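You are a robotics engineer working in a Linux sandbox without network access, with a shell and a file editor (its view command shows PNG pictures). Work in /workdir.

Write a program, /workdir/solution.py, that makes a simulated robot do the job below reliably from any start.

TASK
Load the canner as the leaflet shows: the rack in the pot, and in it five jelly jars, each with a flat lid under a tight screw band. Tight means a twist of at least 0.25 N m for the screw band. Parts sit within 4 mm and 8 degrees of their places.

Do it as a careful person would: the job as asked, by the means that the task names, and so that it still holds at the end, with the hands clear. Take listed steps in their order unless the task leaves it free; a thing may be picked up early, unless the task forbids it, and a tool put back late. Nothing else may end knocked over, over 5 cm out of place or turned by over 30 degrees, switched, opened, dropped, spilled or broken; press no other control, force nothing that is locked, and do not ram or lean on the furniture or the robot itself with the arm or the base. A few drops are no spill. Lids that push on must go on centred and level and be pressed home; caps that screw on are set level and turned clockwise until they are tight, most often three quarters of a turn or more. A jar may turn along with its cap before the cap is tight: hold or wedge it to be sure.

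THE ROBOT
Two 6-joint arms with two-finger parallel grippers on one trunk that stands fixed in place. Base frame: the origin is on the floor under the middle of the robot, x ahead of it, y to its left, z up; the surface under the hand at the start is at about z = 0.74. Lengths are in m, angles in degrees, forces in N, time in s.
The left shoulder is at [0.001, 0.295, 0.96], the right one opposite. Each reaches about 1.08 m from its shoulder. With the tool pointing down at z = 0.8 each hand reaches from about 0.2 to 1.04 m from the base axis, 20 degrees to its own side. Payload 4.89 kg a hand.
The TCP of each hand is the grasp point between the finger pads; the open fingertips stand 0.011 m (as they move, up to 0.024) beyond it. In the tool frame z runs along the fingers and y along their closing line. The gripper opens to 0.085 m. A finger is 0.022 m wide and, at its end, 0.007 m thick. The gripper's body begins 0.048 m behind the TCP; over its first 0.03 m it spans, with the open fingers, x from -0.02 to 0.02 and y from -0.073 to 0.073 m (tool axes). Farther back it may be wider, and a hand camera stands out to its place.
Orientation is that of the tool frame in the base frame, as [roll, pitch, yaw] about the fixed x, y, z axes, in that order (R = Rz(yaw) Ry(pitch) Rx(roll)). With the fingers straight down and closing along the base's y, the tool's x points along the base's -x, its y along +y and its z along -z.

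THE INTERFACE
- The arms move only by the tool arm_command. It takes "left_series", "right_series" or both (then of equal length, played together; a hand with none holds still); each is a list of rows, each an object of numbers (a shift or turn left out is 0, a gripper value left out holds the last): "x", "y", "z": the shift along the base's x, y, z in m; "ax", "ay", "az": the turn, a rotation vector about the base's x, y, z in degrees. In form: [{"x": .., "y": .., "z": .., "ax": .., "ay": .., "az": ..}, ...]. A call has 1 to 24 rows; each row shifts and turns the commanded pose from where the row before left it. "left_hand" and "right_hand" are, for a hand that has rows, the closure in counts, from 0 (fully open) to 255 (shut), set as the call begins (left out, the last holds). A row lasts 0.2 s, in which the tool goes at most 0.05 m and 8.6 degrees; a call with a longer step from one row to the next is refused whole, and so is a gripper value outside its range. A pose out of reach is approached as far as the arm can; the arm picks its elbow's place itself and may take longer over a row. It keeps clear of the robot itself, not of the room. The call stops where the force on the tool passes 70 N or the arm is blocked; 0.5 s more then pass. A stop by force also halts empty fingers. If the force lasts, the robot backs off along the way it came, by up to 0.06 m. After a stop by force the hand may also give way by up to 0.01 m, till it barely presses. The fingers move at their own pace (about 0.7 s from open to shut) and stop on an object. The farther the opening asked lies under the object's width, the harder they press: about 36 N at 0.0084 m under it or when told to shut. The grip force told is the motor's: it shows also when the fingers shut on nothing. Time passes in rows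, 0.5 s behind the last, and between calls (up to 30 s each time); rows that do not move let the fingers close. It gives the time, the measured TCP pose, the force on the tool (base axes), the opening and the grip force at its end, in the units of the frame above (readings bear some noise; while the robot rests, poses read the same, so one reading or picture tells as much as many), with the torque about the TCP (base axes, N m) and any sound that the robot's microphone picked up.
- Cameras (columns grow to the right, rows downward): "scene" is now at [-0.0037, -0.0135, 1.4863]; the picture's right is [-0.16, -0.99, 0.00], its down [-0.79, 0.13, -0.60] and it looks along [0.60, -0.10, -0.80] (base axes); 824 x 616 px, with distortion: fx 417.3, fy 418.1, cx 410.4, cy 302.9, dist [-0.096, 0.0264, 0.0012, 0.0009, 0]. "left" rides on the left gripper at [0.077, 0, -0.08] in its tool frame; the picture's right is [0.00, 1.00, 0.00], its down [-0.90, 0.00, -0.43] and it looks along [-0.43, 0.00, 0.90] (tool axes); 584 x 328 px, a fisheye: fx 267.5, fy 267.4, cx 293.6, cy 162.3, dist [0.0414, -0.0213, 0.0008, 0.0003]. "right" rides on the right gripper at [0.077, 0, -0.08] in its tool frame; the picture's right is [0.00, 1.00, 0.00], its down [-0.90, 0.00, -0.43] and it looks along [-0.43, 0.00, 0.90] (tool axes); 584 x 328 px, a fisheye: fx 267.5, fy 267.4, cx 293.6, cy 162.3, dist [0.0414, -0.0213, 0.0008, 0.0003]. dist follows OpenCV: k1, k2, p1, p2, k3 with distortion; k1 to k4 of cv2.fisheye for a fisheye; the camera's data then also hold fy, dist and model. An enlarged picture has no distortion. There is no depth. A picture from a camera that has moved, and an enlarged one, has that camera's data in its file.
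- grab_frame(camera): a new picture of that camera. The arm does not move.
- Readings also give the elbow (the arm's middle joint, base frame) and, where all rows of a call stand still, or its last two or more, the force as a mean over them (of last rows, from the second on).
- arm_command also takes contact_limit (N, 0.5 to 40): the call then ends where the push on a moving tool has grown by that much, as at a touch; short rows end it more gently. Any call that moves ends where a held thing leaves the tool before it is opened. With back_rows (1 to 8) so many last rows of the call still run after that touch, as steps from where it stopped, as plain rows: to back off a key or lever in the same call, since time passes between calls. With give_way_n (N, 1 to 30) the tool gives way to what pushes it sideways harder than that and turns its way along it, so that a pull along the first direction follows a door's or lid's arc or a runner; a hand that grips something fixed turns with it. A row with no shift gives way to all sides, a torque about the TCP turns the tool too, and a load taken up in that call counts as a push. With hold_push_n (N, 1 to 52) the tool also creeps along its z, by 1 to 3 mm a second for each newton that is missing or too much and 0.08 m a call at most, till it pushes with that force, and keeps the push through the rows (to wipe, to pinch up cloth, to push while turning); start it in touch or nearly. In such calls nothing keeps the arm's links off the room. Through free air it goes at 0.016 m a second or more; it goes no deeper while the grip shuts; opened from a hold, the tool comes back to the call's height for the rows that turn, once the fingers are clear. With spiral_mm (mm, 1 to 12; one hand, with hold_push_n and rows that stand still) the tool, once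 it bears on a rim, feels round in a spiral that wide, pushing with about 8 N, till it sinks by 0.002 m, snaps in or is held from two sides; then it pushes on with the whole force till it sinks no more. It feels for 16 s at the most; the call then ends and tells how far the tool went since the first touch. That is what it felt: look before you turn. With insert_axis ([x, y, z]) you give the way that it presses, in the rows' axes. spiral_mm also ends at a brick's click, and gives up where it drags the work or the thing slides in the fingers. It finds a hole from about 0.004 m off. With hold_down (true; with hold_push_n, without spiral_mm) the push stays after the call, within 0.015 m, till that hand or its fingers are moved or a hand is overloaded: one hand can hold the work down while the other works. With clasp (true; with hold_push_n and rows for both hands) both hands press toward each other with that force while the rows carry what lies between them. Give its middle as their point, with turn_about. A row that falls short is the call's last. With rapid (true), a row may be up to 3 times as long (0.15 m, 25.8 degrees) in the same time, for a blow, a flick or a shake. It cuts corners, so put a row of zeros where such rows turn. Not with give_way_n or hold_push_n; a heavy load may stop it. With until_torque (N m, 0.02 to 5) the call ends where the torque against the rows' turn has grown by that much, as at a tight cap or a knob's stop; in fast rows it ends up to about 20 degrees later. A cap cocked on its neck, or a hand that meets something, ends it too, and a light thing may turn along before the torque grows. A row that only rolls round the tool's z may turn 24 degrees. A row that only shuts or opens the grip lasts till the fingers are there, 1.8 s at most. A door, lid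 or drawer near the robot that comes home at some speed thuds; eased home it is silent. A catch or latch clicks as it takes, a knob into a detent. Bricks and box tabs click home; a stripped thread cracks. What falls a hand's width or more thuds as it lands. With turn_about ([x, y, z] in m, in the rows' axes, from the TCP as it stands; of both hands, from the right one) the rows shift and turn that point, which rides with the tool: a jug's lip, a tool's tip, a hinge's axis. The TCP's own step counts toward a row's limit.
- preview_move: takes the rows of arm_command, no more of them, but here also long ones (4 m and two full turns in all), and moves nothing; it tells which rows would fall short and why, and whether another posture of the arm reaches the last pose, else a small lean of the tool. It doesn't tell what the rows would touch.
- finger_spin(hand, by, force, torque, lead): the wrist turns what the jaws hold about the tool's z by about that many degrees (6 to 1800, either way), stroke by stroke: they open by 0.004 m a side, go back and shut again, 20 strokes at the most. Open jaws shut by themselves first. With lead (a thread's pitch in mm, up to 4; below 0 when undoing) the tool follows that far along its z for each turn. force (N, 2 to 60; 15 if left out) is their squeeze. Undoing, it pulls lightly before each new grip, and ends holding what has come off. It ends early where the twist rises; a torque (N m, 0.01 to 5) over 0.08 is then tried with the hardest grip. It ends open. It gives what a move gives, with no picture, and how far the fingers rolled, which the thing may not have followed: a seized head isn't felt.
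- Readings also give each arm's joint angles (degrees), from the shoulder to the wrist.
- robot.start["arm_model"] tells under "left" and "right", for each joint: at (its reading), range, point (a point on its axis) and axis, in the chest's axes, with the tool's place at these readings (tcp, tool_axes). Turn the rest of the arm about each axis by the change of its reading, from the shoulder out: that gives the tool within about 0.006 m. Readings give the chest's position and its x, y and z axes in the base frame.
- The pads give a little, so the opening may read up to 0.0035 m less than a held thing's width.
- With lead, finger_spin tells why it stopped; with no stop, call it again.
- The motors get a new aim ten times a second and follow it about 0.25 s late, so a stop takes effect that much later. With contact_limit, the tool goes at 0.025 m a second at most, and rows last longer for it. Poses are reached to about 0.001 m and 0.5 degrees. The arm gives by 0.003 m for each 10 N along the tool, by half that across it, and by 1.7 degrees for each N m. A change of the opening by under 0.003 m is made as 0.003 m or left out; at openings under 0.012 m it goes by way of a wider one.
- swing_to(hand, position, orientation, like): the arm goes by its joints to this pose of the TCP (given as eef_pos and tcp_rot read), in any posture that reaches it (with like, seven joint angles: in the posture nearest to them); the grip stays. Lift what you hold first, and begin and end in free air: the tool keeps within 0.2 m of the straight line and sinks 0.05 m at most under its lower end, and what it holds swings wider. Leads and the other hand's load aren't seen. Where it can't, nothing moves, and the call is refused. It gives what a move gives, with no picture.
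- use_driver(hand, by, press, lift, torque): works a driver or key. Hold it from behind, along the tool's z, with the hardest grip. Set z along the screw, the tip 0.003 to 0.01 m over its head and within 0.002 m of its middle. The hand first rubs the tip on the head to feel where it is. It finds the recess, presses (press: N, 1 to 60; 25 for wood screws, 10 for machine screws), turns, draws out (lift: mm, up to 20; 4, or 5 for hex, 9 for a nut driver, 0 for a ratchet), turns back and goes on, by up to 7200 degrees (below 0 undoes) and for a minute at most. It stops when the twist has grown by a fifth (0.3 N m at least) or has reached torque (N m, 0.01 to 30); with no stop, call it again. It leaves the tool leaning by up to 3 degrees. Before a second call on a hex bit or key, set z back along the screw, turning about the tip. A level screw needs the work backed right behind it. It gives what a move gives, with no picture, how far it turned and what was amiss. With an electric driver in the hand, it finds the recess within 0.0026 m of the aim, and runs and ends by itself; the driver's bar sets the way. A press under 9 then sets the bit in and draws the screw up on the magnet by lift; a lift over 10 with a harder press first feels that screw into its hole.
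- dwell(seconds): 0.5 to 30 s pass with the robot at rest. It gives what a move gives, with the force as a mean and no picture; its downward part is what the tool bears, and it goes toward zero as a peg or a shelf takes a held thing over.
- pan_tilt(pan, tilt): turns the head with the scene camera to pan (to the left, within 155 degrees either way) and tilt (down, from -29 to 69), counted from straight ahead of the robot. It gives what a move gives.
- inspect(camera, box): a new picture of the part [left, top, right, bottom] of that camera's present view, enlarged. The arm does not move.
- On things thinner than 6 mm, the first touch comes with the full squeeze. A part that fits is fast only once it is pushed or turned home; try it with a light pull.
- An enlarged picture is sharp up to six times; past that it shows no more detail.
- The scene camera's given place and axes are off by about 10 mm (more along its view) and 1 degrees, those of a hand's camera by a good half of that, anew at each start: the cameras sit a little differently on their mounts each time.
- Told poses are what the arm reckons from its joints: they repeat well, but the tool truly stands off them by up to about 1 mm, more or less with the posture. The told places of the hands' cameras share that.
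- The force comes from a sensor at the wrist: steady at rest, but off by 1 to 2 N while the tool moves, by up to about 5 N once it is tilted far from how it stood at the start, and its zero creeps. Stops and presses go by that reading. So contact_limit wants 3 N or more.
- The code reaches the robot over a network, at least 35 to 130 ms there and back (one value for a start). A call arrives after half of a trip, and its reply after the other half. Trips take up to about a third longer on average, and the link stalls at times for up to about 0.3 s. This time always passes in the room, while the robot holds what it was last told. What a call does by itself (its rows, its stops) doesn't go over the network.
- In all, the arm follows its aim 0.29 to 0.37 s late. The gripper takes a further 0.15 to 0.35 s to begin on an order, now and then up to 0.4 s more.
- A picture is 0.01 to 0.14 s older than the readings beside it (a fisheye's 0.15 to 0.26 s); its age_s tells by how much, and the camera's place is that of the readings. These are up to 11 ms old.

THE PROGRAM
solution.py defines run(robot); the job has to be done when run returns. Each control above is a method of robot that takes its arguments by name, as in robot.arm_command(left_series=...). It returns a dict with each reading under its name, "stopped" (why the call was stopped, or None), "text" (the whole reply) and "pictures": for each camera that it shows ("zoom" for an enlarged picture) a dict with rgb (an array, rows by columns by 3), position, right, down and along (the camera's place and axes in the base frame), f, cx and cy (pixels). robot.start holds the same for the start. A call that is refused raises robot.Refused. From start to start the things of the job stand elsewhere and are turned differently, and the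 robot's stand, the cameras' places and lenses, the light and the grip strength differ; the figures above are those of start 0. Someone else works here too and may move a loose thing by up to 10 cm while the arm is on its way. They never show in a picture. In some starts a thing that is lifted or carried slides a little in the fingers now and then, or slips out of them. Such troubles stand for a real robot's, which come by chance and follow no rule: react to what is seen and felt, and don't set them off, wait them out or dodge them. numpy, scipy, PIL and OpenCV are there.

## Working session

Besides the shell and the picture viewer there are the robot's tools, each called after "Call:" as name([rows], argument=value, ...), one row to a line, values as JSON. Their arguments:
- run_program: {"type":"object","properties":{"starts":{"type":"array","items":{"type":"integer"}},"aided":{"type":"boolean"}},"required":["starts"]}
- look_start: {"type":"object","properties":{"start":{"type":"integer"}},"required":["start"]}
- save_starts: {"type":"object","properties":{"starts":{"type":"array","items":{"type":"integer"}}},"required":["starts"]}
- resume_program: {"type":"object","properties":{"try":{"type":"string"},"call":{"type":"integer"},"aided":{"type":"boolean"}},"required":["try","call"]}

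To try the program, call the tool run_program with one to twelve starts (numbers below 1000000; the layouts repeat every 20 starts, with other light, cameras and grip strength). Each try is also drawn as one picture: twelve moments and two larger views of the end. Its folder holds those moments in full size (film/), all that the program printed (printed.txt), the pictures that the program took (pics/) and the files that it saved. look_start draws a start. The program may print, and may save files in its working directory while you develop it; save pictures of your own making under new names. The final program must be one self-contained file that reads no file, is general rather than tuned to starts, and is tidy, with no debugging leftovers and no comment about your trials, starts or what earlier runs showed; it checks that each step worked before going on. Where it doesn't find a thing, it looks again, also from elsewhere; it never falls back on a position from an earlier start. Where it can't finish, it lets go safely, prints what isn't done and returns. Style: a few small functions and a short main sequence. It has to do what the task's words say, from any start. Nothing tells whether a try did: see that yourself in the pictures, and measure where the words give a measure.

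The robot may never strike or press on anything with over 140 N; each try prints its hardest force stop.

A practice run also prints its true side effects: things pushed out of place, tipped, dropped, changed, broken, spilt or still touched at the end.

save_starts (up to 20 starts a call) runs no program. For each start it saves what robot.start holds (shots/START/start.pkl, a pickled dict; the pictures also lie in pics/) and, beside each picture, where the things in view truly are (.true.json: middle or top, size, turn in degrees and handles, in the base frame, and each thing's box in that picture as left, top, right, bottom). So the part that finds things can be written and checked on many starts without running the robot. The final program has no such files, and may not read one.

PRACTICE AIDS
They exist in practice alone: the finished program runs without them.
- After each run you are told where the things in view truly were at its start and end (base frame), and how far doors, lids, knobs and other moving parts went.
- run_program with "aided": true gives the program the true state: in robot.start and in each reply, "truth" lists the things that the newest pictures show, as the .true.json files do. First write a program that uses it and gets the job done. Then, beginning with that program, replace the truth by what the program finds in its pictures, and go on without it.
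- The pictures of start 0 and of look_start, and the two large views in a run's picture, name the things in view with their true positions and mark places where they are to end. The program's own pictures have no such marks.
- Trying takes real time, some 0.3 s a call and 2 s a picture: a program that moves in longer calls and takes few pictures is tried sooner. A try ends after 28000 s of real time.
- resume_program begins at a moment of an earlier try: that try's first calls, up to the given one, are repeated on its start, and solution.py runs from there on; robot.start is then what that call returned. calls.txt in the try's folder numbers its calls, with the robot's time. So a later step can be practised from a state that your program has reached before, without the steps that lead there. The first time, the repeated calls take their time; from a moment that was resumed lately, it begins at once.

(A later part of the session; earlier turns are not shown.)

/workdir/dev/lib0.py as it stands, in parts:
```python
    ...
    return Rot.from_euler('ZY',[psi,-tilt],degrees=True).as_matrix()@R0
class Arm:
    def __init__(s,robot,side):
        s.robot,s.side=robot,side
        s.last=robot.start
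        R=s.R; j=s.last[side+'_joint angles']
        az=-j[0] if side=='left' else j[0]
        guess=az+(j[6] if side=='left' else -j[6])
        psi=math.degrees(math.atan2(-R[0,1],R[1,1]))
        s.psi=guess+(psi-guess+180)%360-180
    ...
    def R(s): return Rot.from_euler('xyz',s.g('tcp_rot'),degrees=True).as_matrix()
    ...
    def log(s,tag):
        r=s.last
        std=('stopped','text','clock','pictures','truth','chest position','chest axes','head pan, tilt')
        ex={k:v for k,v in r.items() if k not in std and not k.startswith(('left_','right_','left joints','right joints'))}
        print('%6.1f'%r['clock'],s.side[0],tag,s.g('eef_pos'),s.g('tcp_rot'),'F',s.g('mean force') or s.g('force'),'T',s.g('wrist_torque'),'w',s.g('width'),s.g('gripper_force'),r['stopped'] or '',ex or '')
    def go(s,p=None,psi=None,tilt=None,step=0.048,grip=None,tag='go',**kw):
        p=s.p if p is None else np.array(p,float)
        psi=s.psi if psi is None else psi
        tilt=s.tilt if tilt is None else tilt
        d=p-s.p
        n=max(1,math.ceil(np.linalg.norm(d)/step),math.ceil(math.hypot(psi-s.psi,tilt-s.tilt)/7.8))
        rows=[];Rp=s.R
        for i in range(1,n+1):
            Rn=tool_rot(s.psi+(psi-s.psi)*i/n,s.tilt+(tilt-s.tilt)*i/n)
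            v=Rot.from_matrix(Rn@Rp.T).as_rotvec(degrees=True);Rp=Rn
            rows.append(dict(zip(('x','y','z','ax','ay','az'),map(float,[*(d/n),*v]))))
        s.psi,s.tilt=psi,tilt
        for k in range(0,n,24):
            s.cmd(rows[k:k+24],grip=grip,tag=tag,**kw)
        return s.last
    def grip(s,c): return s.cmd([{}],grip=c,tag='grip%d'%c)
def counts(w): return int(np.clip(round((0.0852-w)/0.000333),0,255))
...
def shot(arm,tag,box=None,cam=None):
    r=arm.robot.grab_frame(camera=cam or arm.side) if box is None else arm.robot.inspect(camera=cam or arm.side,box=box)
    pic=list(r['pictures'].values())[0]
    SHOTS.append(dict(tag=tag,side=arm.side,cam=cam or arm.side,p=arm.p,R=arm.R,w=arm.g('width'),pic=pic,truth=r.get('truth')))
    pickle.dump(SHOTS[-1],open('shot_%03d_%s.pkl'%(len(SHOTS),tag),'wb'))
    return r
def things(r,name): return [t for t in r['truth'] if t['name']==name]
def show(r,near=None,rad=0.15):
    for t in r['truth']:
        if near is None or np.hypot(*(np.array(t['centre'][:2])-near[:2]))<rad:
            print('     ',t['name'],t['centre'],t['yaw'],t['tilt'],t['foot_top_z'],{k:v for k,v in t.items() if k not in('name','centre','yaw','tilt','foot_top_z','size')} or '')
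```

```bash
cd /workdir; ls runs; ls runs/*start0 | tail -40
```

```text
002_start0
003_start0
004_start0
004_start14
004_start3

runs/003_start0:
calls.txt
film
film.png
pics
printed.txt
solution.py

runs/004_start0:
calls.txt
film
film.png
pics
printed.txt
shot_001_rack.pkl
shot_002_rackz.pkl
shot_003_rack.pkl
shot_004_rackz.pkl
shot_005_rack.pkl
shot_006_rackz.pkl
shot_007_rack.pkl
shot_008_rackz.pkl
shot_009_band.pkl
shot_010_bandz.pkl
shot_011_lids.pkl
shot_012_lidsz.pkl
shot_013_lids.pkl
shot_014_lidsz.pkl
shot_015_lids.pkl
shot_016_lidsz.pkl
shot_017_lids.pkl
shot_018_lidsz.pkl
shot_019_pot.pkl
shot_020_potz.pkl
shot_021_jar.pkl
shot_022_jarz.pkl
shot_023_jars.pkl
shot_024_jarsz.pkl
solution.py
```

```bash
cd /workdir/dev; cat > mont.py <<'E'
import sys,glob,pickle,cv2,numpy as np
def load(f):
    if f.endswith('.pkl'): return pickle.load(open(f,'rb'))['pic']['rgb'][:,:,::-1].copy()
    return cv2.imread(f)
def mont(ims,cols,w,out='/tmp/m.jpg',names=None):
    h=max(int(round(i.shape[0]*w/i.shape[1])) for i in ims)
    T=[]
    for k,i in enumerate(ims):
        j=cv2.resize(i,(w,int(round(i.shape[0]*w/i.shape[1]))),interpolation=cv2.INTER_AREA)
        t=np.zeros((h,w,3),'uint8');t[:j.shape[0]]=j
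        if names: cv2.putText(t,names[k],(3,14),0,0.45,(0,255,255),1)
        T.append(t)
    while len(T)%cols:T.append(T[0]*0)
    cv2.imwrite(out,np.vstack([np.hstack(T[i:i+cols]) for i in range(0,len(T),cols)]),[1,90])
if __name__=='__main__':
    fs=sys.argv[3:]
    mont([load(f) for f in fs],int(sys.argv[1]),int(sys.argv[2]),names=[f.split('/')[-1][:-4] for f in fs])
E
d=../runs/004_start0; python3 mont.py 3 584 $d/shot_002* $d/shot_010* $d/shot_012* $d/shot_020* $d/shot_022* $d/shot_024*
```

```text
(no output)
```

View /tmp/m.jpg

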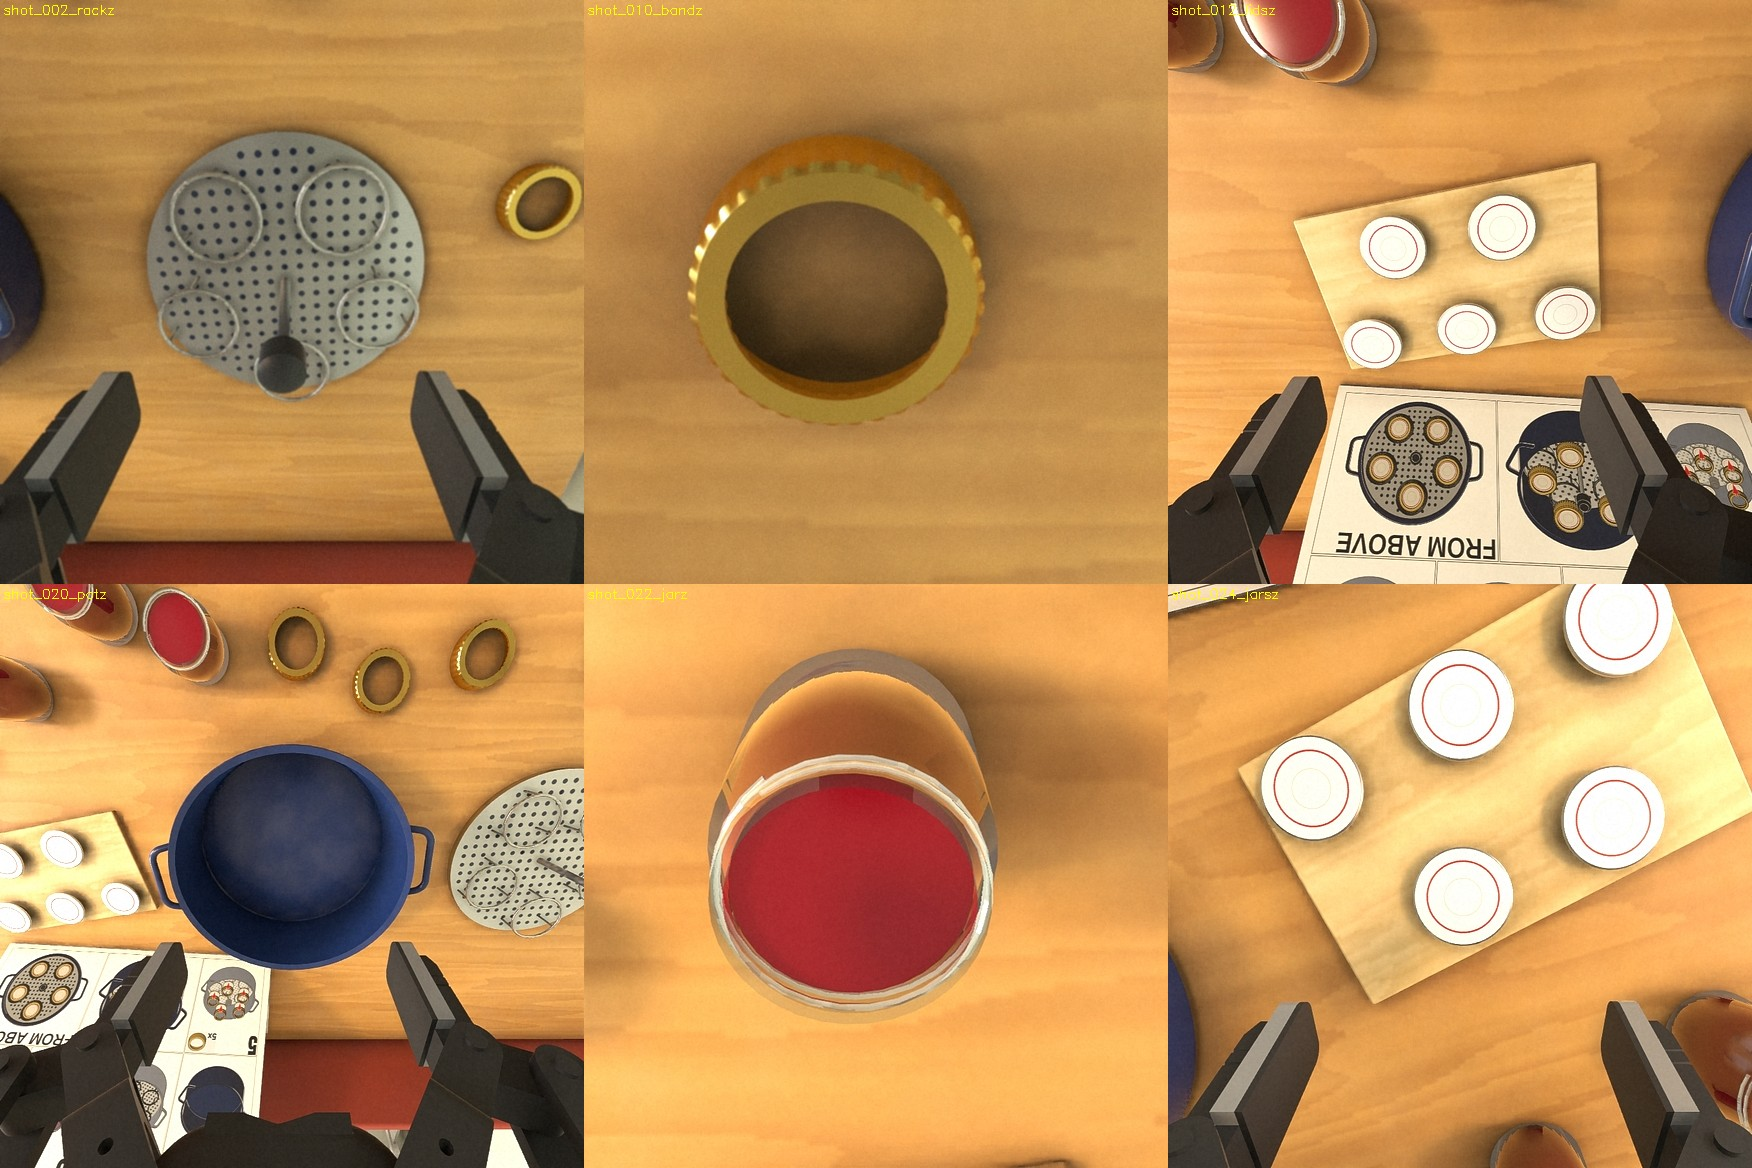

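```bash
cd /workdir/dev; cat > cam0.py <<'E'
import numpy as np,cv2,pickle,glob
from scipy.spatial.transform import Rotation as Rot
from scipy.optimize import least_squares
class Cam:
    def __init__(s,pic,d=np.zeros(6)):
        s.pic=pic;s.rgb=pic['rgb']
        A=np.column_stack([pic['right'],pic['down'],pic['along']])
        U,_,V=np.linalg.svd(A);A=U@V
        s.o=np.array(pic['position'])+A@d[:3];s.A=A@Rot.from_rotvec(d[3:]).as_matrix()
        s.K=np.array([[pic['f'],0,pic['cx']],[0,pic.get('fy',pic['f']),pic['cy']],[0,0,1]])
        s.model=pic.get('model');s.D=np.array(pic.get('dist',[0]*5),float)
    def project(s,P):
        q=(np.asarray(P)-s.o)@s.A
        x,y=q[...,0]/q[...,2],q[...,1]/q[...,2];r2=x*x+y*y;k=s.D
        if s.model=='fisheye':
            r=np.sqrt(r2)+1e-12;t=np.arctan(r);t2=t*t
            g=t*(1+t2*(k[0]+t2*(k[1]+t2*(k[2]+t2*k[3]))))/r;x,y=x*g,y*g
        elif s.model:
            g=1+r2*(k[0]+r2*(k[1]+r2*k[4]))
            x,y=x*g+2*k[2]*x*y+k[3]*(r2+2*x*x),y*g+k[2]*(r2+2*y*y)+2*k[3]*x*y
        return np.stack([s.K[0,0]*x+s.K[0,2],s.K[1,1]*y+s.K[1,2]],-1)
    def rays(s,uv):
        uv=np.asarray(uv,float).reshape(-1,1,2)
        n=(cv2.fisheye.undistortPoints(uv,s.K,s.D) if s.model=='fisheye' else cv2.undistortPoints(uv,s.K,s.D)).reshape(-1,2)
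        return np.c_[n,np.ones(len(n))]@s.A.T
    def plane(s,uv,z):
        r=s.rays(uv);return s.o+r*((z-s.o[2])/r[:,2])[:,None]
    def ortho(s,c,z,half,res):
        g=np.arange(-half,half+res/2,res);X,Y=np.meshgrid(c[0]+g,c[1]+g)
        uv=s.project(np.stack([X,Y,np.full_like(X,z)],-1)).astype('float32')
        return cv2.remap(s.rgb,uv[...,0],uv[...,1],cv2.INTER_LINEAR),g
def ld(run,pat): return [pickle.load(open(f,'rb')) for f in sorted(glob.glob(f'/workdir/runs/{run}/shot_*{pat}.pkl'))]
E
cat > g1.py <<'E'
from cam0 import *
from mont import mont
from scipy import ndimage as ndi
for run,c,yaw in [('004_start0',(0.636,0.226),-86),('004_start3',(0.679,0.312),3),('004_start14',(0.733,0.272),-37)]:
    S=ld(run,'rackz')
    ims=[];obs=[]
    for s in S:
        cam=Cam(s['pic'])
        im,g=cam.ortho(c,0.752,0.14,0.0005)
        ims.append(im[:,:,::-1].copy())
    if run=='004_start0': mont(ims,4,480)
E
python3 g1.py
```

```text
(no output)
```

View /tmp/m.jpg

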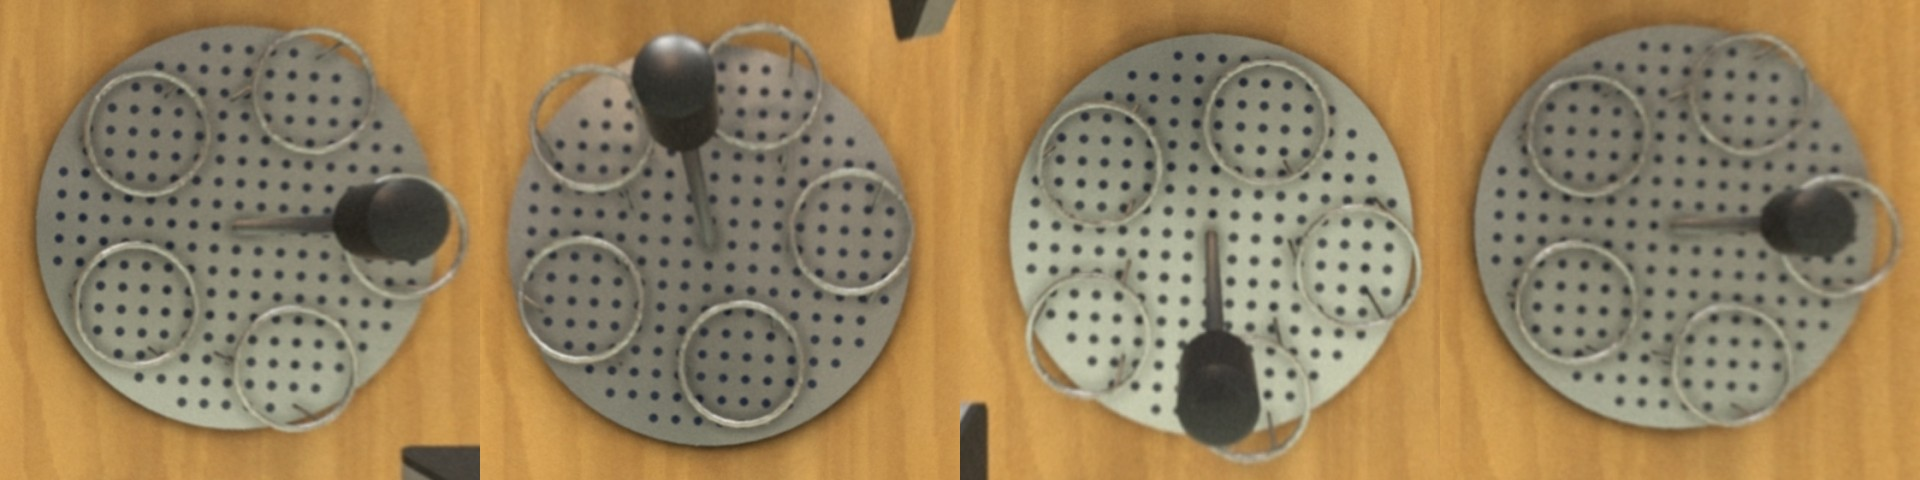

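```bash
cd /workdir/dev; cat > g2.py <<'E'
from cam0 import *
from mont import mont
from scipy import ndimage as ndi
np.set_printoptions(precision=4,suppress=True,linewidth=150)
def dots(cam,c,z):
    res=0.0005
    im,g=cam.ortho(c,z,0.13,res)
    L=np.log(im[...,:2].astype('float32').mean(2)+8)
    d=cv2.GaussianBlur(L,(0,0),7)-cv2.GaussianBlur(L,(0,0),2.5)
    m=(d==ndi.maximum_filter(d,13))&(d>0.18)
    iy,ix=np.nonzero(m);k=(iy>1)&(ix>1)&(iy<len(g)-2)&(ix<len(g)-2);iy,ix=iy[k],ix[k]
    dx=(d[iy,ix+1]-d[iy,ix-1])/(2*(2*d[iy,ix]-d[iy,ix+1]-d[iy,ix-1]));dy=(d[iy+1,ix]-d[iy-1,ix])/(2*(2*d[iy,ix]-d[iy+1,ix]-d[iy-1,ix]))
    P=np.c_[c[0]+g[ix]+dx*res,c[1]+g[iy]+dy*res,np.full(len(ix),z)]
    return P[np.hypot(*(P[:,:2]-c).T)<0.112]
if __name__=='__main__':
  for run,c,yaw in [('004_start0',(0.636,0.226),-86),('004_start3',(0.679,0.312),3),('004_start14',(0.733,0.272),-37)]:
    S=ld(run,'rackz');c=np.array(c);obs=[]
    a=np.radians(yaw);Rz=np.array([[np.cos(a),-np.sin(a)],[np.sin(a),np.cos(a)]])
    for s in S:
        cam=Cam(s['pic']);P=dots(cam,c,0.752);q=(P[:,:2]-c)@Rz
        best=max(((abs(np.exp(2j*np.pi*q/p).mean(0)).sum(),p) for p in np.arange(0.011,0.015,0.00002)))
        p=best[1];ph=np.angle(np.exp(2j*np.pi*q/p).mean(0))/2/np.pi*p
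        # centre of the disc from its colour
        im,g=cam.ortho(c,0.752,0.14,0.001);f=im.astype(float);m=ndi.binary_opening(ndi.binary_fill_holes((f[...,0]-f[...,2])/(f.sum(2)+1)<0.12),iterations=25)
        cy,cx=ndi.center_of_mass(m);cc=(np.array([cx,cy])*0.001-0.14)@Rz
        print(len(P),best,ph,cc,((cc-ph)/p))
        ph=ph+p*np.round((cc-ph)/p)
        idx=np.round((q-ph)/p);ok=np.abs((q-ph)/p-idx).max(1)<0.2
        obs.append((s['pic'],cam.project(P[ok]),idx[ok]))
    print('idx range',obs[0][2].min(0),obs[0][2].max(0))
    def res(x):
        a=x[8];R=np.array([[np.cos(a),-np.sin(a)],[np.sin(a),np.cos(a)]])
        return np.concatenate([(Cam(pic,x[:6]).project(np.c_[x[6:8]+idx*x[10]@R.T,np.full(len(idx),x[9])])-uv).ravel() for pic,uv,idx in obs]+[x[:3]*10,[(x[9]-0.752)*1]])
    r=least_squares(res,np.r_[np.zeros(6),c,a,0.752,0.013],loss='soft_l1',f_scale=0.5,x_scale=0.01)
    x=r.x;print(run,x[:3],np.degrees(x[3:6]),x[6:8]-c,np.degrees(x[8]),x[9:],'rms',np.median(np.abs(r.fun)))
    k=0
    for pic,uv,idx in obs:
        e=r.fun[k:k+2*len(uv)].reshape(-1,2);k+=2*len(uv);print('   ',np.median(e,0),np.median(np.abs(e-np.median(e,0))))
    pickle.dump(x,open(f'/tmp/cal_{run}.pkl','wb'))
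E
python3 g2.py
```

```text
199 (np.float64(1.9045812301279987), np.float64(0.01295999999999992)) [-0.0058 -0.0018] [ 0.0071 -0.0014] [0.9987 0.0333]
204 (np.float64(1.8942041229471727), np.float64(0.012979999999999919)) [-0.0026 -0.0058] [ 0.     -0.0068] [ 0.2001 -0.0778]
207 (np.float64(1.8605614657704261), np.float64(0.01295999999999992)) [ 0.0029 -0.0065] [0.0003 0.0069] [-0.2014  1.031 ]
193 (np.float64(1.9503814948524876), np.float64(0.01295999999999992)) [-0.0055 -0.003 ] [ 0.0072 -0.0034] [ 0.9794 -0.0297]
idx range [-8. -8.] [8. 8.]
004_start0 [ 0.0058  0.0282 -0.0604] [-0.5093  0.1221  0.3686] [ 0.0005 -0.0006] -86.57867214855185 [0.8204 0.013 ] rms 0.1001405873032013
    [-0.0536 -0.0998] 0.07247273593577575
    [ 0.0514 -0.0045] 0.12836384204763363
    [0.0023 0.0757] 0.11754158106492696
    [-0.0049  0.0238] 0.060346333307634836
198 (np.float64(1.945592591820297), np.float64(0.013159999999999911)) [ 0.0012 -0.0036] [ 0.0045 -0.0034] [0.2486 0.0141]
201 (np.float64(1.9272120931937466), np.float64(0.013119999999999913)) [-0.0016  0.0017] [-0.0023 -0.0016] [-0.0539 -0.2531]
209 (np.float64(1.8529353970026912), np.float64(0.013099999999999914)) [ 0.005  -0.0035] [ 0.0051 -0.0004] [0.0048 0.2394]
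206 (np.float64(1.9543192768303501), np.float64(0.013079999999999915)) [-0.0022 -0.0028] [-0.0007 -0.0025] [0.1123 0.0163]
idx range [-8. -8.] [8. 8.]
004_start3 [ 0.0044  0.1586 -0.3407] [-0.8372 -0.0172 -0.4253] [0.0022 0.0014] 3.549398567785428 [1.1263 0.0133] rms 0.35909555245524416
    [-0.1627 -1.6287] 0.22226935251305235
    [0.2887 0.17  ] 0.2534696896295543
    [-0.1785  0.5204] 0.22427354374127617
    [0.071  0.2428] 0.2549741280967339
196 (np.float64(1.9564101803509943), np.float64(0.012899999999999922)) [ 0.0035 -0.0022] [ 0.0055 -0.0003] [0.1557 0.1474]
204 (np.float64(1.8467799261912434), np.float64(0.012879999999999923)) [-0.0047 -0.0036] [-0.0036 -0.0065] [ 0.0823 -0.2202]
200 (np.float64(1.9283933227182517), np.float64(0.012899999999999922)) [0.002 0.005] [-0.0001  0.0082] [-0.1654  0.2459]
185 (np.float64(1.9634285861968954), np.float64(0.01293999999999992)) [ 0.0038 -0.0026] [ 0.0034 -0.0018] [-0.034   0.0624]
idx range [-8. -8.] [8. 8.]
004_start14 [ 0.0042  0.0057 -0.0202] [0.0339 0.1514 0.4088] [-0.0004  0.001 ] -37.12141399490261 [0.7686 0.0131] rms 0.11536758181600248
    [-0.1654 -0.0026] 0.07120608155798891
    [ 0.0666 -0.1296] 0.06879407460536413
    [0.1309 0.0963] 0.08448498965887552
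    [0.0072 0.068 ] 0.039637078434651585
```

```bash
cd /workdir/dev; sed -i 's/\[(x\[9\]-0.752)\*1\]/[(x[9]-0.752)*10000]/' g2.py; python3 g2.py | grep 004_; cat > g3.py <<'E'
from cam0 import *
from mont import mont
from scipy import ndimage as ndi
from scipy.optimize import minimize
np.set_printoptions(precision=4,suppress=True,linewidth=150)
for run in ['004_start0','004_start14']:
    x=pickle.load(open(f'/tmp/cal_{run}.pkl','rb'));S=ld(run,'rackz');cams=[Cam(s['pic'],x[:6]) for s in S]
    c=x[6:8];yaw=x[8]
    def samp(cam,P,G):
        uv=cam.project(P).astype('float32').reshape(-1,1,2);return cv2.remap(G,uv[...,0],uv[...,1],cv2.INTER_LINEAR).reshape(P.shape[:-1])
    Gs=[np.log(cam.rgb.astype('float32').mean(2)+5) for cam in cams]
    t=np.linspace(0,2*np.pi,120,endpoint=False)
    def ring(R,r,z,a0):
        a=yaw+np.pi/2+a0+np.arange(5)*2*np.pi/5
        C=c+R*np.c_[np.cos(a),np.sin(a)]
        P=C[:,None]+r*np.c_[np.cos(t),np.sin(t)][None]
        return np.dstack([P,np.full(P.shape[:2],z)])
    def sc(p):
        R,r,z,a0=p;s=0
        for cam,G in zip(cams,Gs):
            m=samp(cam,ring(R,r,z,a0),G);s+=np.clip(2*m-samp(cam,ring(R,r-0.0022,z,a0),G)-samp(cam,ring(R,r+0.0022,z,a0),G),-0.2,0.2).mean()
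        return -s
    best=min((sc([R,r,z,0]),R,r,z) for R in np.arange(0.072,0.084,0.001) for r in np.arange(0.030,0.036,0.001) for z in np.arange(0.77,0.795,0.002))
    x0=np.array([*best[1:],0]);r=minimize(sc,x0,method='Nelder-Mead',options=dict(initial_simplex=np.vstack([x0,x0+np.diag([.001,.001,.001,.01])]),xatol=1e-5,fatol=1e-6))
    print(run,best,r.x,r.fun)
    ims=[]
    for cam in cams:
        im=cam.rgb[:,:,::-1].copy();im=cv2.resize(im,None,fx=3,fy=3,interpolation=cv2.INTER_CUBIC)
        def dr(P,col):
            for u in cam.project(P).reshape(-1,2): cv2.circle(im,tuple(np.round(u*3+1).astype(int)),1,col,-1)
        dr(ring(*r.x)[:,::4],(0,0,255))
        cir=lambda r,z:np.c_[c+r*np.c_[np.cos(t),np.sin(t)],np.full(len(t),z)]
        dr(cir(0.118,0.752),(0,255,0));dr(cir(0.015,0.88)[::4],(0,255,255));dr(cir(0.015,0.86)[::4],(255,255,0))
        ims.append(im[330:1330,380:1380])
    if run=='004_start0': mont(ims[:2],2,900)
E
python3 g3.py
```

```text
004_start0 [ 0.0048 -0.0014  0.0011] [-0.5139  0.3027 -0.0174] [ 0.0002 -0.0007] -86.15138646852014 [0.752 0.013] rms 0.10238839756485163
004_start3 [ 0.0068 -0.0036 -0.0036] [-0.9508 -0.6287  0.8097] [ 0.0019 -0.0006] 2.1522187183570427 [0.752  0.0133] rms 0.45781012819746536
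004_start14 [ 0.0041 -0.0013 -0.0052] [0.0548 0.1691 0.3727] [-0.0005  0.001 ] -37.08113373549875 [0.752  0.0131] rms 0.11381299942408418
004_start0 (np.float32(-0.6757223), np.float64(0.078), np.float64(0.032), np.float64(0.778)) [ 0.0777  0.0319  0.7787 -0.0001] -0.6915743947029114
004_start14 (np.float32(-0.520875), np.float64(0.079), np.float64(0.032), np.float64(0.778)) [ 0.0784  0.0322  0.7788 -0.0007] -0.5747451782226562
```

View /tmp/m.jpg

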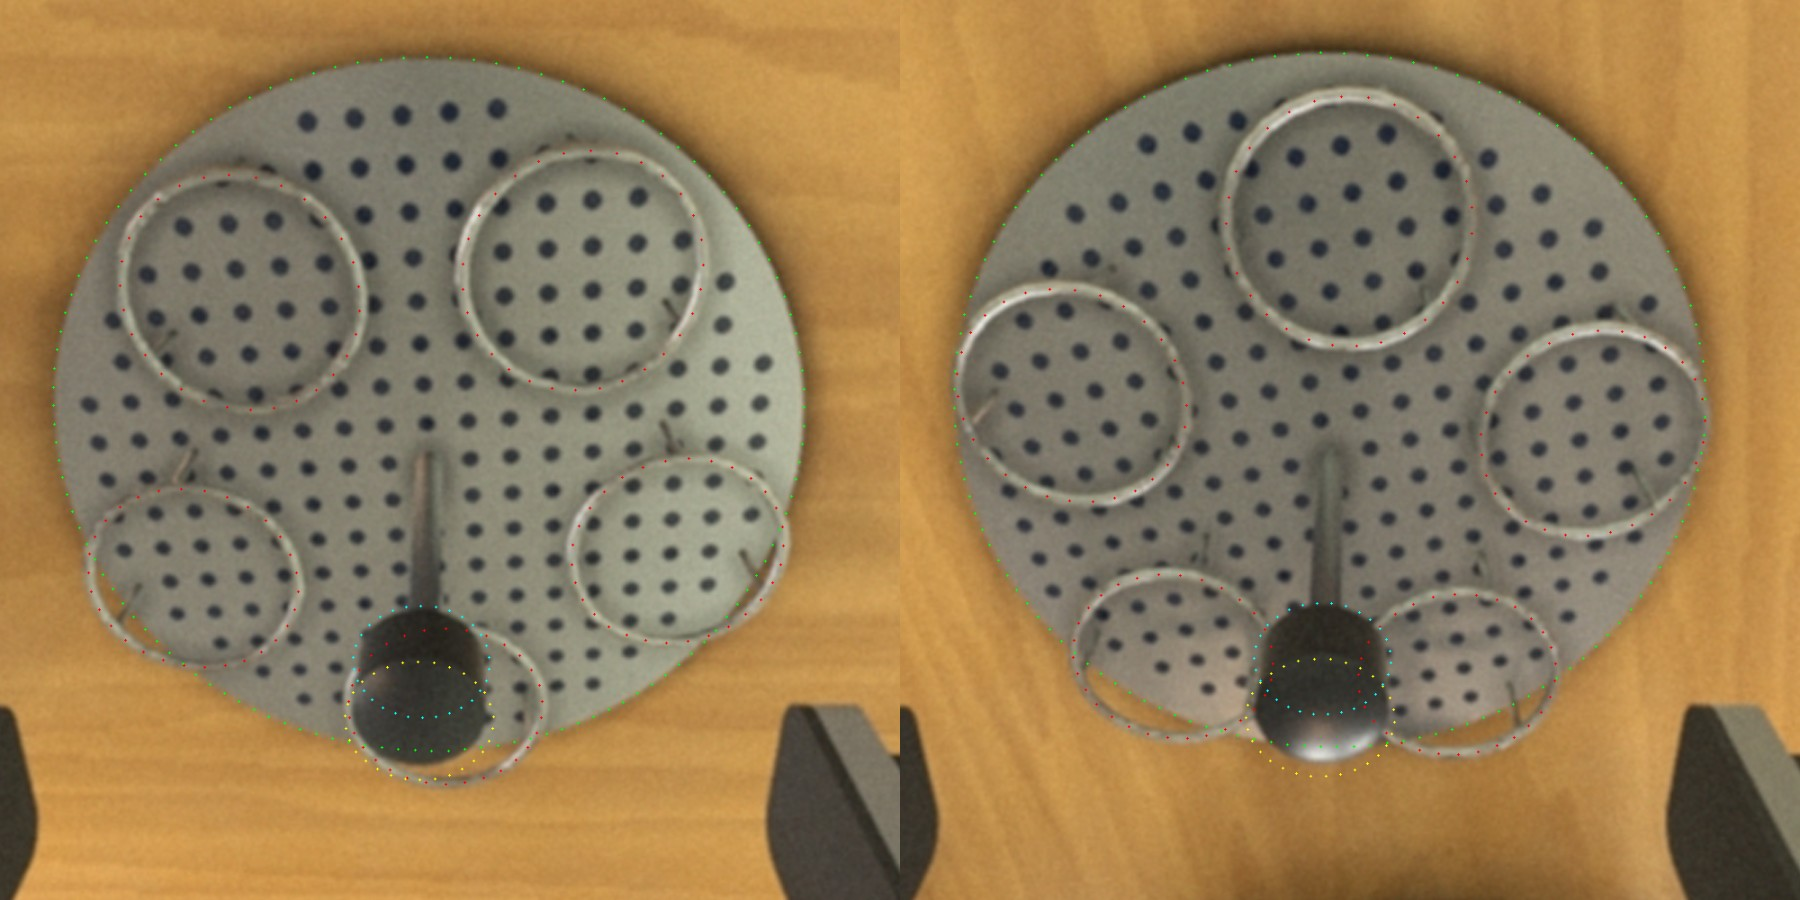

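```bash
cd /workdir/dev; python3 - <<'E'
s=open('lib0.py').read()
s=s.replace("        print('%6.1f'","        P('%6.1f'").replace("            print('     '","            P('     '")
s=s.replace("class Arm:","LOG=[]\ndef P(*a):\n    if not LOG: LOG.append(open('log.txt','w'))\n    print(*a,file=LOG[0],flush=True)\nclass Arm:")
s=s.replace("grip=None,tag='go',**kw):","grip=None,tag='go',rest=0,**kw):").replace("        s.psi,s.tilt=psi,tilt\n        for k in range(0,n,24):","        s.psi,s.tilt=psi,tilt\n        rows+=[{}]*rest\n        for k in range(0,len(rows),24):")
s+='''
def at(a,p,psi=None,tilt=None,n=2,**kw):
    P('   aim',np.round(p,4))
    a.go(p,psi,tilt,rest=1,**kw)
    for i in range(n):
        if np.linalg.norm(a.p-p)<0.0003: break
        a.go(p,tag='fix',rest=1)
def up(p,z): return np.array([p[0],p[1],z])
def near(r,name,p):
    return min(things(r,name),key=lambda t:np.linalg.norm(np.array(t['centre'][:len(p)])-p))
'''
open('lib0.py','w').write(s)
E
cat > e2.py <<'E'
def run(robot):
    L,Rr=Arm(robot,'left'),Arm(robot,'right')
    st=robot.start
    rk=things(st,'jar rack')[0];pt=things(st,'canner pot')[0]
    rack=np.array(rk['centre']);pot=np.array(pt['centre'])
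    at(L,up(rack,0.93),0,grip=counts(0.06)); shot(L,'knob',[130,0,456,326])
    at(L,up(rack,0.877)); L.grip(255)
    L.go(up(rack,0.99),rest=3); r=shot(L,'rackheld',[130,0,456,326]); show(r,rack,0.05)
    turn=(pt['yaw']-rk['yaw']+36)%72-36
    at(L,up(pot,0.99),turn); r=shot(L,'rackover',[100,0,486,326]); show(r,pot,0.05)
    at(L,up(pot,0.90))
    L.go(up(pot,0.87),step=0.004,contact_limit=5,tag='touch',rest=0); r=shot(L,'rackin'); show(r,pot,0.05)
    L.grip(counts(0.06)); L.go(up(pot,1.0),rest=1); r=shot(L,'rackdone',[100,0,486,326]); show(r,pot,0.05)
    rk=things(r,'jar rack')[0]
    L.go([0.55,0.3,1.0])
    a=rk['yaw']+90+72*np.arange(5); a=(a+180)%360-180
    a=a[np.argmin(abs(a+144))]; seat=np.array(rk['centre'])+0.078*np.array([math.cos(math.radians(a)),math.sin(math.radians(a)),0])
    psi=(a+360)%360-180
    P('seat',seat,psi)
    jar=np.array(things(st,'jelly jar')[2]['centre'])
    at(Rr,up(jar,0.88),0); shot(Rr,'jarpre',[200,80,390,270])
    at(Rr,up(jar,0.803)); Rr.grip(counts(0.05)); Rr.go(up(jar,0.93),rest=3); r=shot(Rr,'jarheld',[190,130,390,328]); show(r,jar,0.03)
    at(Rr,up(seat,0.93),psi); r=shot(Rr,'jarover',[130,0,456,326]); show(r,seat,0.03)
    at(Rr,up(seat,0.852)); Rr.go(up(seat,0.81),step=0.004,contact_limit=5,tag='touch'); r=shot(Rr,'jarin'); show(r,seat,0.09)
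    Rr.grip(counts(0.068)); Rr.go(up(seat,0.91),rest=1); r=shot(Rr,'jardone',[200,80,390,270]); show(r,seat,0.09)
    jar=np.array(near(r,'jelly jar',seat[:2])['centre']);top=near(r,'jelly jar',seat[:2])['foot_top_z'][1]
    lid=np.array(things(st,'flat lid')[3]['centre'])
    at(Rr,up(lid,0.91),0); at(Rr,up(lid,0.82),grip=counts(0.062)); shot(Rr,'lidpre',[200,80,390,270])
    at(Rr,up(lid,0.763+0.017)); Rr.grip(counts(0.049)); Rr.go(up(lid,0.91),rest=1); r=shot(Rr,'lidheld',[190,130,390,328]); show(r,lid,0.03)
    at(Rr,up(jar,0.91),psi); r=shot(Rr,'lidover',[190,100,390,328]); show(r,jar,0.03)
    at(Rr,up(jar,top+0.025));Rr.go(up(jar,top+0.012),step=0.002,contact_limit=4,tag='touch'); r=shot(Rr,'lidin',[190,130,390,328]); show(r,jar,0.03)
    Rr.grip(counts(0.062)); Rr.go(up(jar,0.91),rest=1); r=shot(Rr,'liddone',[200,80,390,270]); show(r,jar,0.09)
    band=np.array(things(st,'screw band')[1]['centre'])
    Rr.go([0.5,-0.45,1.0],0)
    at(L,up(band,0.9),0);at(L,up(band,0.81),grip=counts(0.072)); shot(L,'bandpre',[200,80,390,270])
    at(L,up(band,0.763)); L.grip(counts(0.052)); L.go(up(band,0.91),rest=1); r=shot(L,'bandheld',[190,130,390,328]); show(r,band,0.03)
    at(L,up(jar,0.91),psi+40); r=shot(L,'bandover',[190,100,390,328]); show(r,jar,0.03)
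    at(L,up(jar,top+0.03));L.go(up(jar,top),step=0.002,contact_limit=5,tag='touch'); r=shot(L,'bandin',[190,130,390,328]); show(r,jar,0.03)
E
cat lib0.py e2.py > ../solution.py
```

```text
(no output)
```

Call:
run_program(starts=[0], aided=true)

```text
start 0: the program ran to its end; ended at 106 s after 89 calls; force stops 0; side effects: sk band1 is still touched; picture: runs/005_start0/film.png
truly, at the start (base frame, m): canner pot middle [0.617, -0.112, 0.79], turned -86.0 degrees; jar rack middle [0.636, 0.226, 0.81], turned -86.0 degrees; jelly jar middle [0.404, -0.206, 0.779], turned -89.0 degrees; flat lid middle [0.689, -0.354, 0.763], turned -80.0 degrees; jelly jar middle [0.369, -0.292, 0.779], turned 113.0 degrees; flat lid middle [0.704, -0.437, 0.763], turned -80.0 degrees; jelly jar middle [0.438, -0.403, 0.779], turned -143.0 degrees; flat lid middle [0.72, -0.521, 0.763], turned -80.0 degrees; jelly jar middle [0.488, -0.526, 0.779], turned 44.0 degrees; flat lid middle [0.614, -0.41, 0.763], turned -80.0 degrees; jelly jar middle [0.479, -0.627, 0.779], turned -16.0 degrees; flat lid middle [0.629, -0.495, 0.763], turned -80.0 degrees; screw band middle [0.399, -0.106, 0.748], turned -105.0 degrees; screw band middle [0.431, -0.016, 0.748], turned -91.0 degrees; screw band middle [0.409, 0.086, 0.748], turned 26.0 degrees; screw band middle [0.57, 0.426, 0.748], turned 94.0 degrees
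truly, at the end (base frame, m): canner pot middle [0.617, -0.112, 0.79], turned -86.0 degrees; jar rack middle [0.617, -0.112, 0.814], turned -86.0 degrees; jelly jar middle [0.404, -0.206, 0.779], turned -89.0 degrees; flat lid middle [0.689, -0.354, 0.763], turned -80.0 degrees; jelly jar middle [0.369, -0.292, 0.779], turned 113.0 degrees; flat lid middle [0.704, -0.437, 0.763], turned -80.0 degrees; jelly jar middle [0.558, -0.163, 0.793], turned -104.0 degrees; flat lid middle [0.72, -0.521, 0.763], turned -80.0 degrees; jelly jar middle [0.488, -0.526, 0.779], turned 44.0 degrees; flat lid middle [0.559, -0.162, 0.833], turned -39.0 degrees; jelly jar middle [0.479, -0.627, 0.779], turned -16.0 degrees; flat lid middle [0.629, -0.495, 0.763], turned -80.0 degrees; screw band middle [0.399, -0.106, 0.748], turned -105.0 degrees; screw band middle [0.559, -0.163, 0.833], turned -10.0 degrees; screw band middle [0.409, 0.086, 0.748], turned 26.0 degrees; screw band middle [0.405, 0.241, 0.748], turned 72.0 degrees
```

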